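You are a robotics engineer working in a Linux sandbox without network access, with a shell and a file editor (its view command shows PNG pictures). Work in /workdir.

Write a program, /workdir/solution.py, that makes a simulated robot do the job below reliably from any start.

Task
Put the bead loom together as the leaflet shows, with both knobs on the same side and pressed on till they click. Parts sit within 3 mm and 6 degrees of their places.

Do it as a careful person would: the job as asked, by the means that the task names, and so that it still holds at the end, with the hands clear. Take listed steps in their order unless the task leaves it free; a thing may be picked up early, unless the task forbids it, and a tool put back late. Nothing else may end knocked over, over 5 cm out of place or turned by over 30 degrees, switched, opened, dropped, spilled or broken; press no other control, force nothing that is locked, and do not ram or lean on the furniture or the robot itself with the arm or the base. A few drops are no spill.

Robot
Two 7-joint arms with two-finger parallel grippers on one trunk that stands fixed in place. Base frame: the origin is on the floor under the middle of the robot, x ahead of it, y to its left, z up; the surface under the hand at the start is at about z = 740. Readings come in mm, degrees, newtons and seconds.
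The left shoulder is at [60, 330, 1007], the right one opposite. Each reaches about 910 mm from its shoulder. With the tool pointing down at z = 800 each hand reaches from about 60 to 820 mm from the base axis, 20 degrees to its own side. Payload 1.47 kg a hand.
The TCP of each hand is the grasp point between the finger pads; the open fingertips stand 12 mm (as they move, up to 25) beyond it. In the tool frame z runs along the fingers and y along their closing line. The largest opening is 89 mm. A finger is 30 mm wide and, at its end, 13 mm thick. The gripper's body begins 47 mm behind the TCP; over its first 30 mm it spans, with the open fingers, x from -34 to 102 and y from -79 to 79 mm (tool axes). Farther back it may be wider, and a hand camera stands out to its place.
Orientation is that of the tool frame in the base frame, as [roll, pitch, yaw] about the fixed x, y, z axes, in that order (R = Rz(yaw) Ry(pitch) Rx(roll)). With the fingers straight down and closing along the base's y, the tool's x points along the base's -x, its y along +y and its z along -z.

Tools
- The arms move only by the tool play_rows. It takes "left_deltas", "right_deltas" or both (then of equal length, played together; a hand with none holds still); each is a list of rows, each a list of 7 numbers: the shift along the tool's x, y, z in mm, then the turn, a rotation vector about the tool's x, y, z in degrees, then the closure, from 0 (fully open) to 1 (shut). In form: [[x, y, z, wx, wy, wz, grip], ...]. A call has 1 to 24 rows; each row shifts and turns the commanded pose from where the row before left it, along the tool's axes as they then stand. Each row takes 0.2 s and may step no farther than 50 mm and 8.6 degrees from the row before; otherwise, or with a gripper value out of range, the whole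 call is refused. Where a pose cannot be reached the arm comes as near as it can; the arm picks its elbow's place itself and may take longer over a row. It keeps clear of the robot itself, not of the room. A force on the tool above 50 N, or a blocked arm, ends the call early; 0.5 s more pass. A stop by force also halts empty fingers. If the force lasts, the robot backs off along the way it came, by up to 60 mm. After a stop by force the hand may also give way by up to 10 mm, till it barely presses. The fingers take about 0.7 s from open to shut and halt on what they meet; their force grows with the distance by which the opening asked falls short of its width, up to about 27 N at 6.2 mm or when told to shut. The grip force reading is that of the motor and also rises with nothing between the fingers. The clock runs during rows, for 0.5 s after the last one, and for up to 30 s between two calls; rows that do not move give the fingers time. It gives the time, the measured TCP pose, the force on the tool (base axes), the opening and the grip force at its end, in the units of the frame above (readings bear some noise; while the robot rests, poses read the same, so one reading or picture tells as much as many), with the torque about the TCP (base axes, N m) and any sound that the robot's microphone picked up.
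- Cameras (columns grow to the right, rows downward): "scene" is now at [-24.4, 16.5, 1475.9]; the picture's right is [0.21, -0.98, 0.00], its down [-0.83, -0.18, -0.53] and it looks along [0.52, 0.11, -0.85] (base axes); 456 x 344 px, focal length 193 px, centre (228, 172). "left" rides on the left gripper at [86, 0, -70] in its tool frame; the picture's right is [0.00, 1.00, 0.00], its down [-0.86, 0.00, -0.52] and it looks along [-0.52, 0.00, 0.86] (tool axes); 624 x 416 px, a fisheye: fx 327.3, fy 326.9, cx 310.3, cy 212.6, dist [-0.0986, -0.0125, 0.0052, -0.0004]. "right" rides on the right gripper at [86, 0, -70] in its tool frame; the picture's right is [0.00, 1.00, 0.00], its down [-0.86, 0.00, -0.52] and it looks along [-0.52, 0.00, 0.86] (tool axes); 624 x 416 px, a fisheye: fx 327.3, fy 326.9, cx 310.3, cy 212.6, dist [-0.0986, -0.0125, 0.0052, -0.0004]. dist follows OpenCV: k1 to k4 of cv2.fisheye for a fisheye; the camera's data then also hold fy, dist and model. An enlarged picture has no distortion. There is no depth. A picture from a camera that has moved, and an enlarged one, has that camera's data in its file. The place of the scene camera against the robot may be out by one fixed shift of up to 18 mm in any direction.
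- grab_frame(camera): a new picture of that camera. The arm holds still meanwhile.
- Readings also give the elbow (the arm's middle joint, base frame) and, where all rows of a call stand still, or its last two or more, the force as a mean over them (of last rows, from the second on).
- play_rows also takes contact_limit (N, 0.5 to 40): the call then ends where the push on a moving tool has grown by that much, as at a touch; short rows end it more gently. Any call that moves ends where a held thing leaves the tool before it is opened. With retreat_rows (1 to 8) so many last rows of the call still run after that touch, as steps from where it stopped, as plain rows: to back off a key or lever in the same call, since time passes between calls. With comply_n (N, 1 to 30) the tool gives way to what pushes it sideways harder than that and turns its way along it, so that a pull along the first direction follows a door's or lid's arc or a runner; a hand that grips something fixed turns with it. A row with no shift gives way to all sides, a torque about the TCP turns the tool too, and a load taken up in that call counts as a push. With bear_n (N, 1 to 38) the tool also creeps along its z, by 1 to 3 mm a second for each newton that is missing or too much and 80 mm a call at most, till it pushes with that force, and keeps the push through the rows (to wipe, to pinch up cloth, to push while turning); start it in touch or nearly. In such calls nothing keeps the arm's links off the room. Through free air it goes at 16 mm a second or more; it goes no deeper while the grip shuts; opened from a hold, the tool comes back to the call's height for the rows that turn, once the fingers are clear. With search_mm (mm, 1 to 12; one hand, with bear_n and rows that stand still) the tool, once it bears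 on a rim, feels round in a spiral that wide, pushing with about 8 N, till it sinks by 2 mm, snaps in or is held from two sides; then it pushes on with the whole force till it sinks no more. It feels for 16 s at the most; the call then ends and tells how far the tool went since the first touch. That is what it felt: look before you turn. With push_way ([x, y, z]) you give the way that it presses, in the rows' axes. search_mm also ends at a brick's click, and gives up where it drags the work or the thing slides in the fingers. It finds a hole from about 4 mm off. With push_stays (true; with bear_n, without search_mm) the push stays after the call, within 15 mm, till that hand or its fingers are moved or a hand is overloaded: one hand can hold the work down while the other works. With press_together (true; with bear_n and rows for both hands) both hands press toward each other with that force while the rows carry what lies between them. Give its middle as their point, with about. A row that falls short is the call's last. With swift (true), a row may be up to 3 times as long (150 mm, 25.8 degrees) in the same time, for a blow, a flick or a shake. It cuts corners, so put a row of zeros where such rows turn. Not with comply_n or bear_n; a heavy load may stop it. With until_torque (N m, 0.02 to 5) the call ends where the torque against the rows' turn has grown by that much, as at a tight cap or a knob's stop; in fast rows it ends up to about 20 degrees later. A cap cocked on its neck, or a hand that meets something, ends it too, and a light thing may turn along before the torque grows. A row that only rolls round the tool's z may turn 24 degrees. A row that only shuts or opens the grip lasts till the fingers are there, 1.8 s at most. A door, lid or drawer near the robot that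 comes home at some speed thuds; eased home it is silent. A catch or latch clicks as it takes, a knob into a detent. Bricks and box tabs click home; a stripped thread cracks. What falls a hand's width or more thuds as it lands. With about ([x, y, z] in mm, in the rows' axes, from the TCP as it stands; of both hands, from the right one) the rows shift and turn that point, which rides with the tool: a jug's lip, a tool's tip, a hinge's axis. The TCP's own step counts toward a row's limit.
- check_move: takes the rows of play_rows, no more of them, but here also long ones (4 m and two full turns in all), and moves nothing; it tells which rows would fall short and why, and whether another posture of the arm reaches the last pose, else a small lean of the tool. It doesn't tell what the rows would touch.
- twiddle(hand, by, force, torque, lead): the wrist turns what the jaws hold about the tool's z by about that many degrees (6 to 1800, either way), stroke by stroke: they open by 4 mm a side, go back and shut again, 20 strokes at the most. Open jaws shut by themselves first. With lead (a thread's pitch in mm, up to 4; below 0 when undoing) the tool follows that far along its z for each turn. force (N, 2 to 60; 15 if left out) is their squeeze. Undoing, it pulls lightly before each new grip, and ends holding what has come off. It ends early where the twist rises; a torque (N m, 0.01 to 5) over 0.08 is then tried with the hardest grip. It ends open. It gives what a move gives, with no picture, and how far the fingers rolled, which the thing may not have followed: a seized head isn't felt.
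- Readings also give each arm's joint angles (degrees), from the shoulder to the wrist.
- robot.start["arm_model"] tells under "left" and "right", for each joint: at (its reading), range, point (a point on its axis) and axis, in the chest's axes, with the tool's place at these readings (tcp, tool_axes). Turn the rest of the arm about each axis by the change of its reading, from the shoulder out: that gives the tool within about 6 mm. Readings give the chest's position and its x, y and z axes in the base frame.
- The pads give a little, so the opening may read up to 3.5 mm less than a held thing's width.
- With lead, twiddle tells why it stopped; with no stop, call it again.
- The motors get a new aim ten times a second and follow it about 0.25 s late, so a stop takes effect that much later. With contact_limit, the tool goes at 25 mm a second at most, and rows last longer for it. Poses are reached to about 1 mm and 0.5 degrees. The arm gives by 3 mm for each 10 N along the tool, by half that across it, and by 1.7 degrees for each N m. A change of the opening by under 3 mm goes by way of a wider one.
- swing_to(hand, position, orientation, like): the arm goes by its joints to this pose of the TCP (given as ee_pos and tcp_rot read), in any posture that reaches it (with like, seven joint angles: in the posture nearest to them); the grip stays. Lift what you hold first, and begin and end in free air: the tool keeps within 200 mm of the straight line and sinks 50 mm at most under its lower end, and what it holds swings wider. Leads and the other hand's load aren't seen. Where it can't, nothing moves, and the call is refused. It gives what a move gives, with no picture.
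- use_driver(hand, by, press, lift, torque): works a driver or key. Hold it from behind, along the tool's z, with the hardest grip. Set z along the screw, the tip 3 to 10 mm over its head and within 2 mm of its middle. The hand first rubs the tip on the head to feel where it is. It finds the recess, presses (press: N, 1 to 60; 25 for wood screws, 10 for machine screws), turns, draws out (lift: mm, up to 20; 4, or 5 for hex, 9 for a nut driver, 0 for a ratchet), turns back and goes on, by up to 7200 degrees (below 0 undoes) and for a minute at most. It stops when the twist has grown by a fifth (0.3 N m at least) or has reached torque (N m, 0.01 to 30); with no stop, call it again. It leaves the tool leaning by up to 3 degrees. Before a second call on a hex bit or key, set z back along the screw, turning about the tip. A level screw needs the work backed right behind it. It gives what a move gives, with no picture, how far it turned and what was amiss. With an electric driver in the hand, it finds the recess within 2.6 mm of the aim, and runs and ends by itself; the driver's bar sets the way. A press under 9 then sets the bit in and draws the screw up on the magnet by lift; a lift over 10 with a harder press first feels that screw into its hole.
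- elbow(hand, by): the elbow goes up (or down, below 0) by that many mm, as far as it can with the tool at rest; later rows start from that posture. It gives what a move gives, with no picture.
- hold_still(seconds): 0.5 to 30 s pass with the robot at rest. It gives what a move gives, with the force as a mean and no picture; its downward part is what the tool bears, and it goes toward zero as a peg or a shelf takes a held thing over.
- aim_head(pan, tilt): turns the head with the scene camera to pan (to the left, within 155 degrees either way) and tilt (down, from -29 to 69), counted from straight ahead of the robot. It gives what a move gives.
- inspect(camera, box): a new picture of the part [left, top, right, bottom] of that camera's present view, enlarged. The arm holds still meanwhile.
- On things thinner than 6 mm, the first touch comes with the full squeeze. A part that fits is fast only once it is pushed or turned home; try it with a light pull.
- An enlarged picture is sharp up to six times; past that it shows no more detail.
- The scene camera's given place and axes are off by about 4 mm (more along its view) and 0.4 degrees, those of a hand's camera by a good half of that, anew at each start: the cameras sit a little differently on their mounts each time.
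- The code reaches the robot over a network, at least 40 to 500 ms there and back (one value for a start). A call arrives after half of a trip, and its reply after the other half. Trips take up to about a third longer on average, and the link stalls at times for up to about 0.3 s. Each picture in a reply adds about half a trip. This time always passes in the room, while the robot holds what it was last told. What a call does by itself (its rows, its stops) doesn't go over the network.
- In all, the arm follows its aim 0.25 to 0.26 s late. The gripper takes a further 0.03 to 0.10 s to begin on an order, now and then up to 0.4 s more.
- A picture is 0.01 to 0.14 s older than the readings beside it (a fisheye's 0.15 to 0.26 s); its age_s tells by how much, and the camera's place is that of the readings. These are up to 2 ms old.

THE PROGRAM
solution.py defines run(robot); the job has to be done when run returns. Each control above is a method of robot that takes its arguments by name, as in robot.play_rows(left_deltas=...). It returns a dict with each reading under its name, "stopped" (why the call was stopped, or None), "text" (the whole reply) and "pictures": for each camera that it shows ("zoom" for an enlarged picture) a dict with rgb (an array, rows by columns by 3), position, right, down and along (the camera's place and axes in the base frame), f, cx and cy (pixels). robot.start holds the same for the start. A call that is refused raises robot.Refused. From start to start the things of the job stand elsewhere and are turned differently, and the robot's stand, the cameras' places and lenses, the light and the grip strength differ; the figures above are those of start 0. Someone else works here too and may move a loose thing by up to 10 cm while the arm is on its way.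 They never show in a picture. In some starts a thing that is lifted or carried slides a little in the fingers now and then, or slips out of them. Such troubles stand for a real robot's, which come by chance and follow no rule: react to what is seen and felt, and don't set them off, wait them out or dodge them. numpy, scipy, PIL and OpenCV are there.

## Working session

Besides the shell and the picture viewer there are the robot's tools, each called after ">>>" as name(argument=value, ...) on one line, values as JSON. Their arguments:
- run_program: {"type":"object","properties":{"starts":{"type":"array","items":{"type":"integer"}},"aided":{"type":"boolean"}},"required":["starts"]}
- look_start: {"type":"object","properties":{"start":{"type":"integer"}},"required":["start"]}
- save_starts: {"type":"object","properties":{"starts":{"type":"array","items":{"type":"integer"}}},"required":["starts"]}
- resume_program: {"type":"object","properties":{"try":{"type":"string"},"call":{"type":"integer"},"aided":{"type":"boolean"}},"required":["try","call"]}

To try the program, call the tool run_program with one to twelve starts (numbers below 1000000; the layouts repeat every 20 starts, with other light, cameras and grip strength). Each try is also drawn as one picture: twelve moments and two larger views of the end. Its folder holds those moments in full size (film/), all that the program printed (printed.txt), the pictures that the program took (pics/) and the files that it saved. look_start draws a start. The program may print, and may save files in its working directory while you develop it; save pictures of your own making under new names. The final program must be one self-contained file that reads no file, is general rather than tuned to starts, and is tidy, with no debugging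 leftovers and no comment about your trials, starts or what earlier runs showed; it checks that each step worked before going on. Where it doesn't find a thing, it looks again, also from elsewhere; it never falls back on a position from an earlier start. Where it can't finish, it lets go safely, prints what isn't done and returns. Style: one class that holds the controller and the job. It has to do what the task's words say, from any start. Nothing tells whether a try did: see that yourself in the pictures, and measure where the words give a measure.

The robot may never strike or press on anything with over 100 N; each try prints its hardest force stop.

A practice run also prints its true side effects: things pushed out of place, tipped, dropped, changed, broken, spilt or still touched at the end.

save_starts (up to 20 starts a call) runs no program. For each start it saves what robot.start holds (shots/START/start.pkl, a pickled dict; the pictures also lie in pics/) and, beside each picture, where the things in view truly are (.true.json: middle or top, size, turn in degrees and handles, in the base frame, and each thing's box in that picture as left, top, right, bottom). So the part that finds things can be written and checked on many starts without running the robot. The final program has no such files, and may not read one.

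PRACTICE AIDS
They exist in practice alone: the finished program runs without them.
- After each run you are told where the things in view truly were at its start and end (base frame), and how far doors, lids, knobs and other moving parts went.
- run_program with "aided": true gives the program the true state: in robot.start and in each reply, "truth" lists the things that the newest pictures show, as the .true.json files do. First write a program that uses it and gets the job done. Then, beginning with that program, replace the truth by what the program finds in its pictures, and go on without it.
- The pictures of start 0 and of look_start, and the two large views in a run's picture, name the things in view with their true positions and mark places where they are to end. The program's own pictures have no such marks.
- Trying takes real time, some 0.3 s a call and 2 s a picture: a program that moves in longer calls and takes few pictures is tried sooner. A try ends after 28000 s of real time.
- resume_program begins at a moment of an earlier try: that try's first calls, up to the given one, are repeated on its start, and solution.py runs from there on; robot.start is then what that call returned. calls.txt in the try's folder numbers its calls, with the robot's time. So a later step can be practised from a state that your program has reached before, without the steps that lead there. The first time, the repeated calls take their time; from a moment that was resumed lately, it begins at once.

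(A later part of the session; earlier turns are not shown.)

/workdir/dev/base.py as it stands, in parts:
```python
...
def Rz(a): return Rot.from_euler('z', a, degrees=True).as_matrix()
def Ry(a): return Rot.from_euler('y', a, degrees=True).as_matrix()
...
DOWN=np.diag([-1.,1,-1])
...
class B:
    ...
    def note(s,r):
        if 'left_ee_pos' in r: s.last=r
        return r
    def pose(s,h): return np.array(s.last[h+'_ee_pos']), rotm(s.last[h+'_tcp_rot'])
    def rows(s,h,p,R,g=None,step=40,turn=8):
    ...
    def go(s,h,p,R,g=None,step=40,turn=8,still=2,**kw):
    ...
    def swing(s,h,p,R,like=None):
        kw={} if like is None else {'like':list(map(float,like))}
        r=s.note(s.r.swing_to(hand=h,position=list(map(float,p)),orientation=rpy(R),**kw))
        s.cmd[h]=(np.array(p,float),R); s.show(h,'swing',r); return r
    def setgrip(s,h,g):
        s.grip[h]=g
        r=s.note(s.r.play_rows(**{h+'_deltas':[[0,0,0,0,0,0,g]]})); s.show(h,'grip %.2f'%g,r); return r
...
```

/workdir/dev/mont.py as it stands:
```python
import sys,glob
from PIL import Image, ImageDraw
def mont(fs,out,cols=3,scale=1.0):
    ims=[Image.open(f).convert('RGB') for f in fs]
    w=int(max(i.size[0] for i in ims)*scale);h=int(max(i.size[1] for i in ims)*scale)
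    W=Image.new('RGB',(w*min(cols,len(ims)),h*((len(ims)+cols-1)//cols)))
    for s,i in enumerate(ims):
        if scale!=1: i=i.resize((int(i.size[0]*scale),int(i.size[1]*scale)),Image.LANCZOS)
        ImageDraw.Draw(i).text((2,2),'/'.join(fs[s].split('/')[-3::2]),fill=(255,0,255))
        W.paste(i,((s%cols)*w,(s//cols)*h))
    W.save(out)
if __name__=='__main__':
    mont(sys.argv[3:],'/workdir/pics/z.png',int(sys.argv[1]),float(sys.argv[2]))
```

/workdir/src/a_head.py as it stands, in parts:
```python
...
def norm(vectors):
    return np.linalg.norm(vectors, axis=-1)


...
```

```bash
cd /workdir; head -45 runs/009_start0/printed.txt | cut -c1-260; python3 dev/mont.py 4 0.6 $(ls runs/009_start0/pics/*zoom.png | head -4)
```

```text
right swing [ 399.5 -450.8 1000.1] err [-0.5 -0.8  0.1] [-0.  -0.   0.3] F [-0.6, -0.3, 0.2] w 88.8 0.1 t 3.1 q [-65, -30, 38, 133, 19, 72, -36] 
left swing [ 484.2 -200.1  900.2] err [-0.1  0.2  0.2] [ 0.2 -0.1 -0.2] F [0.4, 0.4, -0.1] w 88.8 0.1 t 7.4 q [65, 50, -26, 57, 20, 77, 40] 
left grip 0.55 [ 484.1 -200.2  900.5] err [-0.2  0.1  0.5] [ 0.1 -0.1 -0.1] F [-0.2, -0.9, -0.7] w 40.4 0.1 t 8.9 q [65, 50, -26, 57, 20, 76, 40] 
left go [ 484.3 -200.2  777.4] err [ 0.   0.1 -0.6] [ 0.2 -0.1 -0.1] F [1.3, -0.7, -0.3] w 40.4 0.1 t 11.0 q [65, 57, -23, 65, 22, 62, 38] 
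left go [ 483.9 -200.4  778.8] err [-0.4  0.   0.2] [ 0.1 -0.1 -0.1] F [-0.6, 0.5, 0.0] w 40.4 0.0 t 11.9 q [65, 57, -23, 65, 22, 62, 38] 
    off [-0.4 -0.1  0.8]
left go [ 483.7 -200.4  777.5] err [-1.  -0.1 -0.3] [ 0.1 -0.1 -0.1] F [0.5, -0.3, -1.0] w 40.4 0.0 t 12.8 q [65, 57, -23, 65, 22, 62, 38] 
    off [-0.6 -0.1 -0.5]
left go [ 485.3 -200.   778. ] err [-0.   0.2 -0.3] [ 0.1 -0.1 -0.1] F [-0.8, 0.1, -0.5] w 40.4 0.0 t 13.8 q [65, 57, -23, 65, 22, 62, 38] 
    off [1.  0.3 0. ]
left grip 1.00 [ 485.3 -200.1  779.1] err [-0.   0.1  0.8] [ 0.1 -0.  -0.1] F [-0.1, -0.2, -0.4] w 21.2 27.3 t 15.2 q [65, 57, -23, 65, 21, 62, 38] 
left go [ 485.4 -200.5  830.1] err [ 1.1 -0.2  0.1] [ 0.1 -0.  -0.1] F [0.5, 0.4, 0.0] w 21.2 27.4 t 17.1 q [64, 53, -23, 63, 20, 67, 39] 
left go [499.6 -48.  919.8] err [-0.4  2.   1.7] [ 0.2 -0.  -0. ] F [0.5, -0.8, -0.5] w 21.2 26.9 t 19.8 q [64, 26, -29, 94, 14, 64, 32] 
left go [500.8 -51.5 918.3] err [0.4 0.5 1.9] [ 0.2 -0.  -0. ] F [0.2, -0.4, 0.3] w 21.2 27.3 t 20.7 q [64, 27, -29, 93, 14, 64, 32] 
    off [ 0.8 -1.5  0.2]
left go [499.7 -50.5 916.8] err [0.1 0.  0.6] [ 0.2 -0.  -0. ] F [1.4, 0.2, -0.1] w 21.2 27.1 t 21.6 q [66, 27, -31, 93, 15, 64, 32] 
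    off [-0.3 -0.5 -1.3]
left go [500.8 -50.5 918.2] err [ 0.9 -0.5  0.7] [ 0.2 -0.  -0. ] F [0.0, 0.2, -0.6] w 21.2 26.6 t 22.5 q [66, 27, -31, 93, 15, 64, 31] 
    off [ 0.8 -0.5  0.1]
right swing [ 605.4 -210.   869.6] err [-0.6  0.  -0.4] [ 0.1 -0.1  0. ] F [-0.7, 0.2, 0.4] w 88.8 0.1 t 25.3 q [30, 18, -6, 137, 46, -23, -25] 
right grip 0.40 [ 605.4 -210.   869.6] err [-0.6  0.  -0.4] [ 0.1 -0.1  0. ] F [0.5, -0.1, 0.3] w 52.7 0.0 t 26.8 q [30, 18, -6, 137, 46, -23, -25] 
right go [ 606.5 -208.7  769.3] err [ 0.5  1.3 -0.2] [ 0.1 -0.1  0. ] F [-0.1, 0.6, 0.0] w 52.7 0.1 t 29.0 q [19, 35, 4, 135, 29, -37, -9] 
right go [ 605.4 -210.6  770. ] err [-0.1  0.7  0.3] [ 0.1 -0.1  0. ] F [0.4, 0.5, -0.2] w 52.7 0.0 t 29.9 q [18, 35, 4, 136, 28, -37, -9] 
    off [-0.6 -0.6  0.5]
right go [ 605.4 -210.6  769.9] err [-0.7  0.1  0.7] [ 0.  -0.1 -0. ] F [0.1, 0.0, -0.7] w 52.7 0.1 t 30.8 q [18, 35, 4, 136, 28, -37, -9] 
    off [-0.6 -0.6  0.4]
right go [ 606.3 -210.4  768.9] err [-0.4 -0.3  0.1] [ 0.  -0.1 -0. ] F [0.2, 0.1, 0.0] w 52.7 0.1 t 31.8 q [18, 35, 4, 135, 28, -37, -9] 
    off [ 0.3 -0.4 -0.6]
right grip 1.00 [ 606.3 -209.1  769. ] err [-0.4  1.   0.2] [ 0.  -0.1 -0. ] F [0.1, 0.3, 0.4] w 31.2 26.9 t 33.4 q [19, 35, 4, 135, 29, -37, -9] 
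knob in tool [-17.14107831   0.          23.85945168]
right go [ 605.7 -210.7  859.1] err [-0.3 -0.7 -0.9] [ 0.1 -0.1  0. ] F [1.1, -0.2, -0.1] w 0.2 21.9 t 36.2 q [28, 19, -4, 138, 42, -24, -21] 
right go [ 604.7 -209.8  859.2] err [184.7 -59.8 -40.8] [ 0.17 -0.1  -0.07] F [0.3, 1.2, 0.1] w 0.2 22.4 t 37.1 q [28, 19, -4, 138, 42, -24, -21] stopped in row 1 (right hand): the held thing left the tool; the commanded pose is now the measured one
right go [ 420.1 -151.2  898.7] err [ 0.1 -1.2 -1.3] [-0.17 -0.05  0.2 ] F [-0.3, 0.3, -0.8] w 0.2 22.1 t 39.8 q [59, -1, -1, 154, 89, -37, -100] 
right go [ 420.7 -150.6  899.7] err [ 0.7 -0.6 -0.3] [-0.03 -0.12  0.15] F [-0.3, 0.3, -0.2] w 0.2 22.1 t 42.5 q [58, -2, 0, 154, 89, -37, -161] 
right go [ 420.6 -150.5  898.1] err [ 0.6 -0.5 -1.9] [ 3.000e-02 -3.800e-01  4.377e+01] F [0.3, 0.0, 0.5] w 0.2 22.1 t 43.8 q [58, -1, 0, 154, 88, -37, -176] 
right go [ 420.8 -145.9  899.9] err [ 49.8 -95.9  -4.9] [ 1.000e-02 -4.400e-01  4.384e+01] F [-0.2, -0.1, -0.2] w 0.2 21.9 t 44.8 q [58, -1, 1, 153, 89, -37, -176] 
right go [ 453.3 -164.9  895.7] err [  44.8 -114.9   -9.1] [ 0.1  -0.41 43.84] F [0.5, -0.8, 0.1] w 0.2 22.2 t 45.9 q [54, 0, -3, 153, 81, -34, -174] 
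right go [469.8 -86.3 951.2] err [ 106.1 -151.2   37.4] [ 0.67 -0.54 45.18] F [0.9, -23.2, -18.1] w 0.2 21.7 t 49.1 q [141, 51, -98, 146, 59, 17, -134] 
    off [ 61.3 -36.3  46.4]
right go [456.6 -70.2 937.2] err [ 154.2 -171.4   69.8] [ 2.2   0.33 48.86] F [-1.2, 0.2, 0.2] w 0.2 21.9 t 50.5 q [141, 54, -95, 145, 58, 20, -125] stopped in row 3 (left hand): the force on the tool passed its limit at 50 N (the readings are from after the s
    off [ 48.1 -20.2  32.4]
right go [409.4 -52.8 903.7] err [ 0.9 -2.8 -1.1] [ 0.36 -0.01 -0.64] F [0.5, -0.7, -0.3] w 0.2 21.9 t 52.6 q [151, 48, -92, 153, 44, 10, -156] 
    off [ 0.9 -2.8 -1.1]
-2 R [-1.1 -1.8 -0.5] [-0.1, 0.2, 0.4] L [ 9.9 22.1  7.3] [0.1, 0.2, -0.5] {'stops so far': '1, the hardest at 50 N'}
91.8, 152.6, 44.3, 10.1, -155.7]
```

View /workdir/pics/z.png

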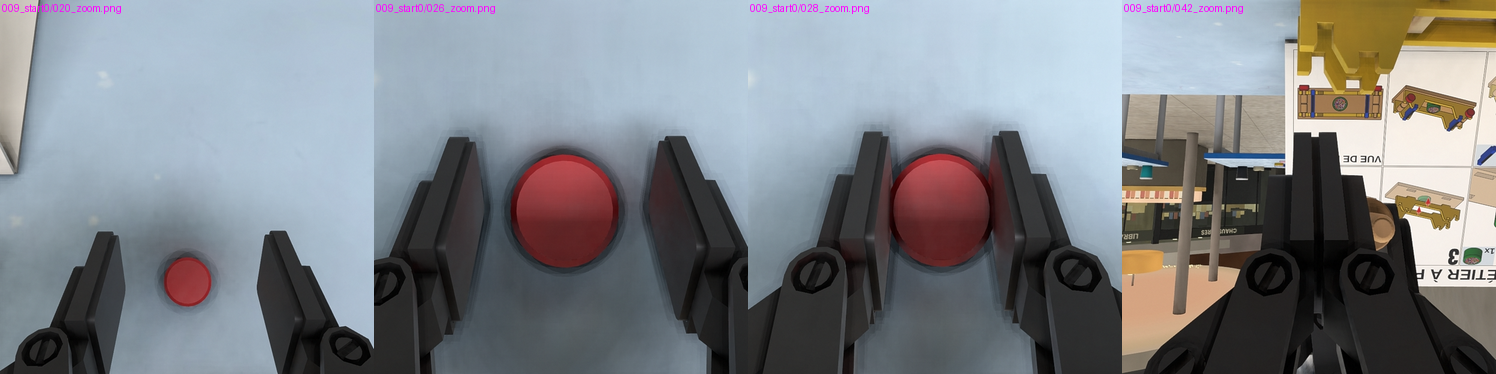

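```bash
cd /workdir; cat > dev/e7.py <<'EOF'
def run(robot):
    b=B(robot)
    T={}
    for t in robot.start['truth']: T.setdefault(t['name'],[]).append(t)
    h='right'
    def short(tag):
        q,Q=b.pose(h); print(tag,np.round(q-b.cmd[h][0],1),np.round(b.last[h+'_joint angles'],1).tolist(),np.round(b.last[h+'_elbow']))
    b.show=lambda *a,**k:None
    R=Rz(-90)@DOWN
    b.swing(h,[450,-100,880],R,like=[30,10,0,120,0,60,-60]); short('swing')
    for i in range(5):
        b.note(robot.play_rows(right_deltas=[[0]*7]*12)); short('still')
    for d in ([1,0,0],[.5,0,0],[-.5,0,0],[0,.5,0],[0,.5,0],[0,-.5,0],[0,0,-1],[0,0,-1],[0,0,-5],[0,0,-20],[0,0,-1],[0,0,-1],[0,0,1],[0,0,0],[0,0,0]):
        b.go(h,b.cmd[h][0]+d,R,still=0); short(str(d))
    for i in range(2):
        b.note(robot.play_rows(right_deltas=[[0]*7]*12)); short('still')
    b.swing(h,b.cmd[h][0],R,like=b.last[h+'_joint angles']); short('swing same')
    b.swing(h,b.cmd[h][0]+[0,0,-5],R,like=b.last[h+'_joint angles']); short('swing 5')
    r=robot.check_move(right_deltas=[[0,0,0,0,0,100,0],[0,0,0,0,0,170,0],[0,0,0,0,0,100,0]]); print({k:v for k,v in r.items() if k!='truth'})
    r=robot.check_move(right_deltas=[[0,10,0,0,0,10,0]]); print({k:v for k,v in r.items() if k!='truth'})
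    r=robot.check_move(right_deltas=[[0,500,0,0,0,0,0]]); print({k:v for k,v in r.items() if k!='truth'})
    for p in ([300,100,830],[600,-300,830],[350,-350,830]):
        b.go(h,p,R); short(str(p))
        for i in range(3):
            b.note(robot.play_rows(right_deltas=[[0]*7]*24)); short('still')
    h='left'; R=Rz(90)@DOWN
    b.go(h,[450,100,880],R); short('left')
    for i in range(4):
        b.note(robot.play_rows(left_deltas=[[0]*7]*24)); short('still')
EOF
cat dev/base.py dev/e7.py > solution.py
```

```text
(no output)
```

>>> run_program(starts=[0], aided=true)

```text
start 0: the program ran to its end; ended at 125 s after 45 calls; force stops 0; side effects: none; picture: runs/010_start0/film.png
truly, at the start (base frame, mm): loom board middle [376.0, 11.0, 747.0], turned -113.0 degrees; loom side middle [565.0, 76.0, 778.0], turned -93.0 degrees; warp roller middle [479.0, -200.0, 761.0], turned -93.0 degrees; warp comb middle [537.0, 277.0, 755.0], turned 25.0 degrees; loom side middle [625.0, 73.0, 778.0], turned -93.0 degrees; warp roller middle [476.0, -260.0, 761.0], turned -93.0 degrees; warp comb middle [551.0, 388.0, 755.0], turned -135.0 degrees; sealed bead pot middle [377.0, 364.0, 757.0], turned 39.0 degrees; roller knob middle [514.0, -44.0, 749.0], turned 174.0 degrees; roller knob middle [611.0, -210.0, 749.0], turned 148.0 degrees; roller cradle middle [483.0, -229.0, 751.0], turned -93.0 degrees; side rest middle [595.0, 75.0, 752.0], turned -93.0 degrees
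truly, at the end (base frame, mm): loom board middle [376.0, 11.0, 747.0], turned -113.0 degrees; loom side middle [565.0, 76.0, 778.0], turned -93.0 degrees; warp roller middle [479.0, -200.0, 761.0], turned -93.0 degrees; warp comb middle [537.0, 277.0, 755.0], turned 25.0 degrees; loom side middle [625.0, 73.0, 778.0], turned -93.0 degrees; warp roller middle [476.0, -260.0, 761.0], turned -93.0 degrees; warp comb middle [551.0, 388.0, 755.0], turned -135.0 degrees; sealed bead pot middle [377.0, 364.0, 757.0], turned 39.0 degrees; roller knob middle [514.0, -44.0, 749.0], turned 174.0 degrees; roller knob middle [611.0, -210.0, 749.0], turned 148.0 degrees; side rest middle [595.0, 75.0, 752.0], turned -93.0 degrees; roller cradle middle [483.0, -229.0, 751.0], turned -93.0 degrees; loom leaflet middle [788.0, 132.0, 873.0], turned -90.0 degrees
29.9, 2.0, 43.8, -61.1] [ 131. -281. 1292.]
swing 5 [0.1 0.1 0.2] [41.4, 7.1, -11.1, 130.0, 2.3, 43.0, -61.2] [ 132. -279. 1290.]
{'stopped': None, 'text': 'right hand would fall short: row 3 (row 3: joint 7 at its end (1 is at the shoulder); short by 0.0 mm and 84.0 degrees; another posture of the arm reaches the last pose)', 'right hand would fall short': 'row 3 (row 3: joint 7 at its end (1 is at the shoulder); short by 0.0 mm and 84.0 degrees; another posture of the arm reaches the last pose)', 'pictures': {}}
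{'stopped': None, 'text': 'every row is in reach', 'every row is in reach': '', 'pictures': {}}
{'stopped': None, 'text': 'right hand would fall short: row 1 (row 1: the arm is stretched; short by 210.0 mm and 0.0 degrees; no clear posture reaches the last pose from here)', 'right hand would fall short': 'row 1 (row 1: the arm is stretched; short by 210.0 mm and 0.0 degrees; no clear posture reaches the last pose from here)', 'pictures': {}}
[300, 100, 830] [-1.5  1.1 -0.5] [58.2, 15.2, 2.8, 122.3, -0.9, 42.4, -28.3] [ 125. -218. 1276.]
still [-1.3  0.9 -0.5] [58.2, 15.2, 2.8, 122.3, -0.9, 42.4, -28.4] [ 125. -218. 1276.]
still [-1.3  0.9 -0.5] [58.2, 15.2, 2.8, 122.3, -0.9, 42.4, -28.4] [ 125. -218. 1276.]
still [-1.3  0.9 -0.5] [58.2, 15.2, 2.8, 122.3, -0.9, 42.4, -28.4] [ 125. -218. 1276.]
[600, -300, 830] [ 2.  -4.2  1.6] [19.1, 24.3, -17.9, 109.7, 10.1, 47.6, -94.2] [ 226. -290. 1255.]
still [ 1.9 -4.   1.7] [19.1, 24.3, -17.9, 109.7, 10.1, 47.6, -94.2] [ 226. -290. 1255.]
still [ 1.9 -4.   1.7] [19.1, 24.3, -17.9, 109.7, 10.1, 47.6, -94.2] [ 226. -290. 1255.]
still [ 1.9 -4.   1.7] [19.1, 24.3, -17.9, 109.7, 10.1, 47.6, -94.2] [ 226. -290. 1255.]
[350, -350, 830] [ 0.1  0.8 -1.6] [16.4, -22.2, -22.6, 163.0, -13.2, 38.5, -84.3] [   3. -368. 1296.]
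still [ 0.3  0.8 -1.5] [16.4, -22.2, -22.6, 162.9, -13.2, 38.5, -84.3] [   4. -369. 1299.]
still [ 0.3  0.8 -1.5] [16.4, -22.2, -22.6, 162.9, -13.2, 38.5, -84.3] [   4. -369. 1299.]
still [ 0.3  0.8 -1.5] [16.4, -22.2, -22.6, 162.9, -13.2, 38.5, -84.3] [   4. -369. 1299.]
left [ 0.5  0.8 -1.6] [82.6, 5.7, -52.9, 128.4, 6.2, 48.2, -64.1] [ 108.  275. 1297.]
still [ 0.5  0.8 -1.5] [82.6, 5.6, -52.9, 128.5, 6.2, 48.2, -64.1] [ 110.  274. 1296.]
still [ 0.5  0.8 -1.5] [82.6, 5.6, -52.9, 128.5, 6.2, 48.2, -64.1] [ 110.  274. 1296.]
still [ 0.5  0.8 -1.5] [82.6, 5.6, -52.9, 128.5, 6.2, 48.2, -64.1] [ 110.  274. 1296.]
still [ 0.5  0.8 -1.5] [82.6, 5.6, -52.9, 128.5, 6.2, 48.2, -64.1] [ 110.  274. 1296.]
```

```bash
cd /workdir; head -c 2500 $(ls -d runs/* | tail -1)/printed.txt
```

```text
swing [-0.4  0.2 -0.2] [41.9, 3.3, -11.5, 128.5, 1.2, 48.2, -60.3] [ 119. -289. 1296.]
still [-0.1 -0.1  0.3] [41.9, 3.3, -11.5, 128.4, 1.1, 48.3, -60.4] [ 119. -289. 1296.]
still [-0.1 -0.1  0.3] [41.9, 3.3, -11.5, 128.4, 1.1, 48.3, -60.4] [ 119. -289. 1296.]
still [-0.1 -0.1  0.3] [41.9, 3.3, -11.5, 128.4, 1.1, 48.3, -60.4] [ 119. -289. 1296.]
still [-0.1 -0.1  0.3] [41.9, 3.3, -11.5, 128.4, 1.1, 48.3, -60.4] [ 119. -289. 1296.]
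still [-0.1 -0.1  0.3] [41.9, 3.3, -11.5, 128.4, 1.1, 48.3, -60.4] [ 119. -289. 1296.]
[1, 0, 0] [ 0.  -0.1  0.3] [41.8, 3.5, -11.5, 128.2, 1.2, 48.4, -60.5] [ 118. -291. 1299.]
[0.5, 0, 0] [-0.6 -0.1  0.2] [41.8, 3.5, -11.5, 128.2, 1.2, 48.3, -60.5] [ 118. -291. 1299.]
[-0.5, 0, 0] [-0.1 -0.1  0.3] [41.8, 3.5, -11.5, 128.2, 1.2, 48.3, -60.5] [ 118. -291. 1299.]
[0, 0.5, 0] [-0.1 -0.6  0.3] [41.8, 3.5, -11.5, 128.2, 1.2, 48.3, -60.5] [ 118. -291. 1299.]
[0, 0.5, 0] [-0.1 -1.1  0.3] [41.8, 3.5, -11.5, 128.2, 1.2, 48.3, -60.5] [ 118. -291. 1299.]
[0, -0.5, 0] [-0.1 -0.6  0.2] [41.8, 3.5, -11.5, 128.2, 1.2, 48.3, -60.5] [ 118. -291. 1299.]
[0, 0, -1] [ 0.  -0.6  0.1] [41.8, 3.6, -11.5, 128.3, 1.2, 48.2, -60.5] [ 118. -289. 1296.]
[0, 0, -1] [-0.3 -0.5  0. ] [41.8, 3.7, -11.5, 128.4, 1.2, 48.0, -60.5] [ 118. -289. 1296.]
[0, 0, -5] [-1.1 -0.7  0.6] [41.8, 4.0, -11.4, 128.8, 1.3, 47.3, -60.5] [ 118. -291. 1296.]
[0, 0, -20] [-0.4  0.   0.7] [41.5, 6.2, -11.2, 129.8, 2.0, 44.0, -61.0] [ 127. -281. 1292.]
[0, 0, -1] [-0.5 -0.4  0.3] [41.5, 6.3, -11.2, 129.9, 2.1, 43.8, -61.1] [ 131. -283. 1296.]
[0, 0, -1] [-0.5 -0.1  0.3] [41.5, 6.5, -11.2, 130.0, 2.1, 43.7, -61.1] [ 128. -283. 1295.]
[0, 0, 1] [-0.3 -0.1  0.6] [41.5, 6.3, -11.2, 129.9, 2.0, 43.8, -61.1] [ 131. -281. 1292.]
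[0, 0, 0] [-0.4 -0.2  0.5] [41.5, 6.4, -11.2, 129.9, 2.0, 43.8, -61.1] [ 131. -281. 1292.]
[0, 0, 0] [-0.4 -0.1  0.5] [41.5, 6.3, -11.2, 129.9, 2.0, 43.8, -61.1] [ 131. -281. 1292.]
still [-0.4 -0.1  0.5] [41.5, 6.3, -11.2, 129.9, 2.0, 43.8, -61.1] [ 131. -281. 1292.]
still [-0.4 -0.2  0.5] [41.5, 6.3, -11.2, 129.9, 2.0, 43.8, -61.1] [ 131. -281. 1292.]
swing same [-0.4 -0.1  0.5] [41.5, 6.3, -11.2, 129.9, 2.0, 43.8, -61.1] [ 131. -281. 1292.]
swing 5 [0.1 0.1 0.2] [41.4, 7.1, -11.1, 130.0, 2.3, 43.0, -61.2] [ 132. -279. 1290.]
{'stopped': None, 'text': 'right hand would fall short: row 3 (row 3: joint 7 at its end (1 is at the shoulder); short by 0.0 mm and 84.0 degrees; another posture of the arm reaches the last pose)', 'right hand would fall short': 'row 3 (row 
```

```bash
cd /workdir; cat > dev/e8.py <<'EOF'
def run(robot):
    b=B(robot)
    b.show=lambda *a,**k:None
    rng=np.random.default_rng(0)
    S={}
    def rec(tag,h,p=None):
        q,Q=b.pose(h); e=q-(b.cmd[h][0] if p is None else p); a=Rot.from_matrix(b.cmd[h][1].T@Q).as_rotvec(degrees=True)
        S.setdefault(tag,[]).append(np.r_[e,a,b.last['clock']-rec.t]); rec.t=b.last['clock']
    rec.t=0
    def eased(h,p,R,n):
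        p0,R0=b.cmd[h]; rv=Rot.from_matrix(R0.T@R).as_rotvec(); rows=[]
        for i in range(1,n+1):
            s=(1-np.cos(np.pi*i/n))/2
            pi,Ri=p0+s*(p-p0),R0@Rot.from_rotvec(rv*s).as_matrix()
            rows+=b.rows(h,pi,Ri,step=49,turn=8.5); b.cmd[h]=(pi,Ri)
        while rows:
            b.note(robot.play_rows(**{h+'_deltas':rows[:24]})); rows=rows[24:]
    for h,sg in (('right',-1),('left',1)):
        b.swing(h,[450,sg*150,900],Rz(sg*90)@DOWN)
        for i in range(12):
            p=np.array([rng.uniform(350,560),sg*rng.uniform(-60,150),900.]); R=Rz(sg*rng.uniform(60,180))@DOWN
            mode=i%3
            if mode==0: b.go(h,p,R,step=30,turn=6,still=0); rec('rows',h)
            if mode==1: eased(h,p,R,24); rec('eased',h)
            if mode==2: b.swing(h,p,R,like=b.last[h+'_joint angles']); rec('swing',h)
            p=p-[0,0,4]
            if i%2: b.swing(h,p,R,like=b.last[h+'_joint angles']); rec('small swing',h)
            else: b.go(h,p,R,step=0.7,still=0); rec('small rows',h)
            for k in range(3):
                p=p-[0,0,5]; b.go(h,p,R,step=1,still=0); rec('slow %d'%k,h)
            e=p-b.pose(h)[0]; p=p-[0,0,3]; b.go(h,b.cmd[h][0]+e-[0,0,3],R,step=.5,still=0); rec('corrected',h,p)
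        b.swing(h,[400,sg*400,1000],Rz(sg*90)@DOWN)
    for k,v in S.items():
        v=np.array(v); print(k,len(v),'rms',np.round(np.sqrt((v**2).mean(0)),2),'max',np.round(abs(v).max(0),2))
    print(np.round(np.c_[np.array(S['slow 0'])[:,:3],np.array(S['slow 1'])[:,:3],np.array(S['slow 2'])[:,:3],np.array(S['corrected'])[:,:3]],1))
EOF
cat dev/base.py dev/e8.py > solution.py
```

```text
(no output)
```

>>> run_program(starts=[1])

```text
start 1: the program crashed; ended at 62 s after 32 calls; force stops 0; side effects: none; picture: runs/011_start1/film.png
truly, at the start (base frame, mm): loom board middle [467.0, -75.0, 747.0], turned -87.0 degrees; loom side middle [571.0, -59.0, 778.0], turned -90.0 degrees; warp roller middle [531.0, -284.0, 761.0], turned -95.0 degrees; warp comb middle [639.0, 215.0, 755.0], turned 121.0 degrees; loom side middle [631.0, -59.0, 778.0], turned -90.0 degrees; warp roller middle [526.0, -344.0, 761.0], turned -95.0 degrees; warp comb middle [462.0, 153.0, 755.0], turned -69.0 degrees; sealed bead pot middle [423.0, 282.0, 757.0], turned 8.0 degrees; roller knob middle [364.0, 9.0, 749.0], turned -145.0 degrees; roller knob middle [506.0, -467.0, 749.0], turned -36.0 degrees; roller cradle middle [534.0, -313.0, 751.0], turned -95.0 degrees; side rest middle [601.0, -59.0, 752.0], turned -90.0 degrees
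truly, at the end (base frame, mm): loom board middle [467.0, -75.0, 747.0], turned -87.0 degrees; loom side middle [571.0, -59.0, 778.0], turned -90.0 degrees; warp roller middle [531.0, -284.0, 761.0], turned -95.0 degrees; warp comb middle [639.0, 215.0, 755.0], turned 121.0 degrees; loom side middle [631.0, -59.0, 778.0], turned -90.0 degrees; warp roller middle [526.0, -344.0, 761.0], turned -95.0 degrees; warp comb middle [462.0, 153.0, 755.0], turned -69.0 degrees; sealed bead pot middle [423.0, 282.0, 757.0], turned 8.0 degrees; roller knob middle [364.0, 9.0, 749.0], turned -145.0 degrees; roller knob middle [506.0, -467.0, 749.0], turned -36.0 degrees; side rest middle [601.0, -59.0, 752.0], turned -90.0 degrees; loom leaflet middle [802.0, -110.0, 873.0], turned -101.0 degrees; roller cradle middle [534.0, -313.0, 751.0], turned -95.0 degrees
Traceback (most recent call last):
  File "solution.py", line 84, in run
    if mode==2: b.swing(h,p,R,like=b.last[h+'_joint angles']); rec('swing',h)
                ~~~~~~~^^^^^^^^^^^^^^^^^^^^^^^^^^^^^^^^^^^^^^
  File "solution.py", line 46, in swing
    r=s.note(s.r.swing_to(hand=h,position=list(map(float,p)),orientation=rpy(R),**kw))
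             ~~~~~~~~~~~~^^^^^^^^^^^^^^^^^^^^^^^^^^^^^^^^^^^^^^^^^^^^^^^^^^^^^^^^^^^^
Refused: it found no way there; nothing moved
```

```bash
cd /workdir; sed -i "s/^    for h,sg in (('right',-1),('left',1)):/    b.swing('left',[400,400,1000],Rz(90)@DOWN)\n&/" dev/e8.py; cat dev/base.py dev/e8.py > solution.py
```

```text
(no output)
```

>>> run_program(starts=[1], aided=true)

```text
start 1: the program ran to its end; ended at 290 s after 149 calls; force stops 0; side effects: none; picture: runs/012_start1/film.png
truly, at the start (base frame, mm): loom board middle [467.0, -75.0, 747.0], turned -87.0 degrees; loom side middle [571.0, -59.0, 778.0], turned -90.0 degrees; warp roller middle [531.0, -284.0, 761.0], turned -95.0 degrees; warp comb middle [639.0, 215.0, 755.0], turned 121.0 degrees; loom side middle [631.0, -59.0, 778.0], turned -90.0 degrees; warp roller middle [526.0, -344.0, 761.0], turned -95.0 degrees; warp comb middle [462.0, 153.0, 755.0], turned -69.0 degrees; sealed bead pot middle [423.0, 282.0, 757.0], turned 8.0 degrees; roller knob middle [364.0, 9.0, 749.0], turned -145.0 degrees; roller knob middle [506.0, -467.0, 749.0], turned -36.0 degrees; roller cradle middle [534.0, -313.0, 751.0], turned -95.0 degrees; side rest middle [601.0, -59.0, 752.0], turned -90.0 degrees
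truly, at the end (base frame, mm): loom board middle [467.0, -75.0, 747.0], turned -87.0 degrees; loom side middle [571.0, -59.0, 778.0], turned -90.0 degrees; warp roller middle [531.0, -284.0, 761.0], turned -95.0 degrees; warp comb middle [639.0, 215.0, 755.0], turned 121.0 degrees; loom side middle [631.0, -59.0, 778.0], turned -90.0 degrees; warp roller middle [526.0, -344.0, 761.0], turned -95.0 degrees; warp comb middle [462.0, 153.0, 755.0], turned -69.0 degrees; sealed bead pot middle [423.0, 282.0, 757.0], turned 8.0 degrees; roller knob middle [364.0, 9.0, 749.0], turned -145.0 degrees; roller knob middle [506.0, -467.0, 749.0], turned -36.0 degrees; roller cradle middle [534.0, -313.0, 751.0], turned -95.0 degrees
rows 8 rms [0.19 0.59 0.81 0.11 0.14 0.16 4.36] max [0.46 1.13 1.3  0.2  0.2  0.29 8.1 ]
small rows 12 rms [0.42 0.39 0.5  0.14 0.15 0.13 1.9 ] max [0.84 0.71 0.8  0.2  0.2  0.29 2.6 ]
slow 0 24 rms [0.52 0.47 0.38 0.13 0.12 0.12 1.64] max [1.17 1.33 0.9  0.2  0.2  0.29 1.9 ]
slow 1 24 rms [0.38 0.44 0.3  0.13 0.13 0.12 1.63] max [0.97 1.17 0.8  0.2  0.2  0.29 1.7 ]
slow 2 24 rms [0.4  0.45 0.47 0.13 0.12 0.12 1.64] max [0.93 0.94 1.2  0.2  0.2  0.29 1.7 ]
corrected 24 rms [0.51 0.56 0.65 0.13 0.12 0.12 2.05] max [1.19 1.46 1.9  0.2  0.2  0.29 2.5 ]
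eased 8 rms [0.49 0.47 0.48 0.14 0.13 0.13 5.43] max [0.77 0.82 0.9  0.2  0.2  0.23 5.5 ]
small swing 12 rms [0.2  0.3  0.24 0.12 0.1  0.09 0.89] max [0.31 0.78 0.6  0.2  0.2  0.23 1.  ]
swing 8 rms [0.41 0.27 0.4  0.15 0.18 0.15 1.74] max [0.63 0.53 0.6  0.3  0.3  0.24 2.3 ]
[[-0.2  0.8  0.  -0.4  0.1 -0.3 -0.1  0.1 -1.  -0.2  0.1  1.3]
 [-0.4  0.9 -0.1  0.  -0.3 -0.1 -0.1 -0.5  0.3 -0.8  0.3 -0.2]
 [-0.2  0.3 -0.1  0.2 -0.2 -0.1  0.6 -0.   0.7 -1.2  0.2 -1.2]
 [ 0.4 -0.2  0.2 -0.7 -0.1 -0.4 -0.1 -0.1 -0.4 -0.2 -0.1  0.4]
 [ 0.   0.1 -0.2  0.1  0.2  0.4 -0.1 -0.5  1.2 -0.2 -0.1 -1.9]
 [ 0.1  0.7 -0.1  0.5 -0.2  0.4  0.3 -0.3  0.2 -0.2  0.2  0. ]
 [-0.5 -0.4 -0.9 -0.  -0.  -0.8 -0.1  0.4 -0.6 -0.  -0.4 -0.3]
 [ 0.  -0.5 -0.3  0.5 -0.8  0.1  0.4 -0.9 -0.1 -0.7  0.9 -0.1]
 [ 1.   0.3  0.  -0.2  0.4  0.2 -0.2 -0.7 -0.3  0.1  1.1  0.3]
 [-0.1 -0.1 -0.1  0.2 -0.3 -0.3 -0.9 -0.3  0.1  0.9 -0.   0.6]
 [-1.2  0.2 -0.1 -1.  -0.2  0.6 -0.8 -0.   0.1  0.3  0.2  0.8]
 [-0.8  0.2 -0.4 -0.   0.2  0.  -0.4  0.6  0.5  1.1 -1.   0. ]
 [-0.9  0.5 -0.3  0.1 -0.3  0.  -0.9  0.   0.4  0.7  0.  -0.4]
 [-0.3  0.1  0.4  0.2  0.6  0.1  0.5  0.1  0.3 -0.3 -0.1 -0.3]
 [-0.7  0.2 -0.7 -0.2  0.5 -0.4 -0.1  0.3 -0.3 -0.   0.   0.3]
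 [-1.   0.4 -0.7 -0.5  0.5 -0.2 -0.2 -0.2  0.5  0.   0.2  0.5]
 [-0.   0.2 -0.1 -0.7  0.1  0.3  0.1  0.9  0.   0.1 -1.5  0.8]
 [ 0.1 -0.1 -0.2  0.  -0.2  0.3  0.3  0.2  0.4  0.  -0.5  0.1]
 [ 0.1  0.2 -0.7  0.1  0.7 -0.1 -0.1  0.8  0.4  0.5 -0.6 -0.3]
 [-0.5  0.1  0.  -0.1  1.2  0.   0.1  0.3  0.3  0.2 -0.2 -0.6]
 [ 0.3 -0.1 -0.6  0.   0.4  0.1  0.   0.3  0.5 -0.3  0.3 -0.2]
 [-0.1 -1.3 -0.1  0.2  0.1  0.2 -0.5 -0.3  0.1  0.6  0.7  0. ]
 [-0.2  0.6  0.2 -0.5  0.7  0.1 -0.3  0.5  0.1 -0.1 -0.9  0.5]
 [ 0.  -0.2 -0.4 -0.1  0.1 -0.1 -0.4  0.2 -0.3  0.3 -0.3  0. ]]
```

```bash
cd /workdir; cat > dev/e9.py <<'EOF'
def run(robot):
    b=B(robot)
    b.show=lambda *a,**k:None
    def find(r,name,near):
        c=[t for t in r['truth'] if t['name']==name]
        if not c: return None
        return min(c,key=lambda t:np.linalg.norm(np.array(t['centre'][:2])-near[:2]))
    T={}
    for t in robot.start['truth']: T.setdefault(t['name'],[]).append(t)
    b.swing('left',[400,400,1000],Rz(90)@DOWN)
    b.swing('right',[400,-400,1000],Rz(-90)@DOWN)
    def trial(h,name,t,yawoff,w,z,off=0,tilt=0,back=0):
        sg=1 if h=='left' else -1
        for k in range(2):
            c=np.array(t['centre']); yaw=t['yaw']+yawoff if yawoff is not None else 180
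            yaw=(sg*yaw-70)%180+70; yaw*=sg
            R0=Rz(yaw)@DOWN; R=R0@Ry(tilt)
            p=np.r_[c[:2],z]+off*R0[:,0]
            if k==0:
                b.swing(h,p+[0,0,110],R); b.setgrip(h,1-w/89); r=robot.grab_frame(camera=h); t2=find(r,name,c)
                if np.linalg.norm(np.array(t2['centre'])-c)>2: print('  MOVED before',name,c,t2['centre'],t2['yaw']-t['yaw'])
                t=t2
        r=b.go(h,p,R,step=5,still=0,contact_limit=6)
        t2=find(r,name,c)
        if r['stopped'] or np.linalg.norm(np.array(t2['centre'])-c)>2:
            print('  MOVED in descent',name,c,t2['centre'],r['stopped'],b.pose(h)[0]); b.go(h,p+[0,0,130],R); return
        r=b.setgrip(h,1); t0=find(r,name,c); rel0=np.array(t0['centre'])-b.pose(h)[0]
        print(name,'w',r[h+'_grip_width'],'f',r[h+'_finger_force'],end=' ')
        for d,st in (([0,0,95],12),([-60,0,95],20),([-60,sg*150,95],25),([0,0,95],25),([0,0,10],15)):
            r=b.go(h,p+d,R,step=st,still=0); t1=find(r,name,b.pose(h)[0]+rel0)
            print('|',np.round(np.array(t1['centre'])-b.pose(h)[0]-rel0).astype(int).tolist(),t1['tilt']-t0['tilt'],t1['yaw']-t0['yaw'],end=' ')
            if r['stopped'] or r[h+'_grip_width']<5: print('LOST',r['stopped'],b.pose(h)[0],t1,end=''); break
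        else: b.go(h,p,R,step=2,still=0,contact_limit=3)
        print()
        b.setgrip(h,1-w/89); b.go(h,b.pose(h)[0]+[0,0,130],R)
    def safe(*a,**k):
        try: trial(*a,**k)
        except robot.Refused as e: print('refused',e)
    safe('left','sealed bead pot',T['sealed bead pot'][0],None,68,768)
    for t in T['warp comb']: safe('left','warp comb',t,90,30,770)
    b.swing('left',[400,400,1000],Rz(90)@DOWN)
    for t in T['roller knob']: safe('right','roller knob',t,None,50,769.3,off=-7,tilt=-45)
    safe('right','loom side',min(T['loom side'],key=lambda t:t['centre'][0]),0,30,797,off=-76)
EOF
cat dev/base.py dev/e9.py > solution.py
```

```text
(no output)
```

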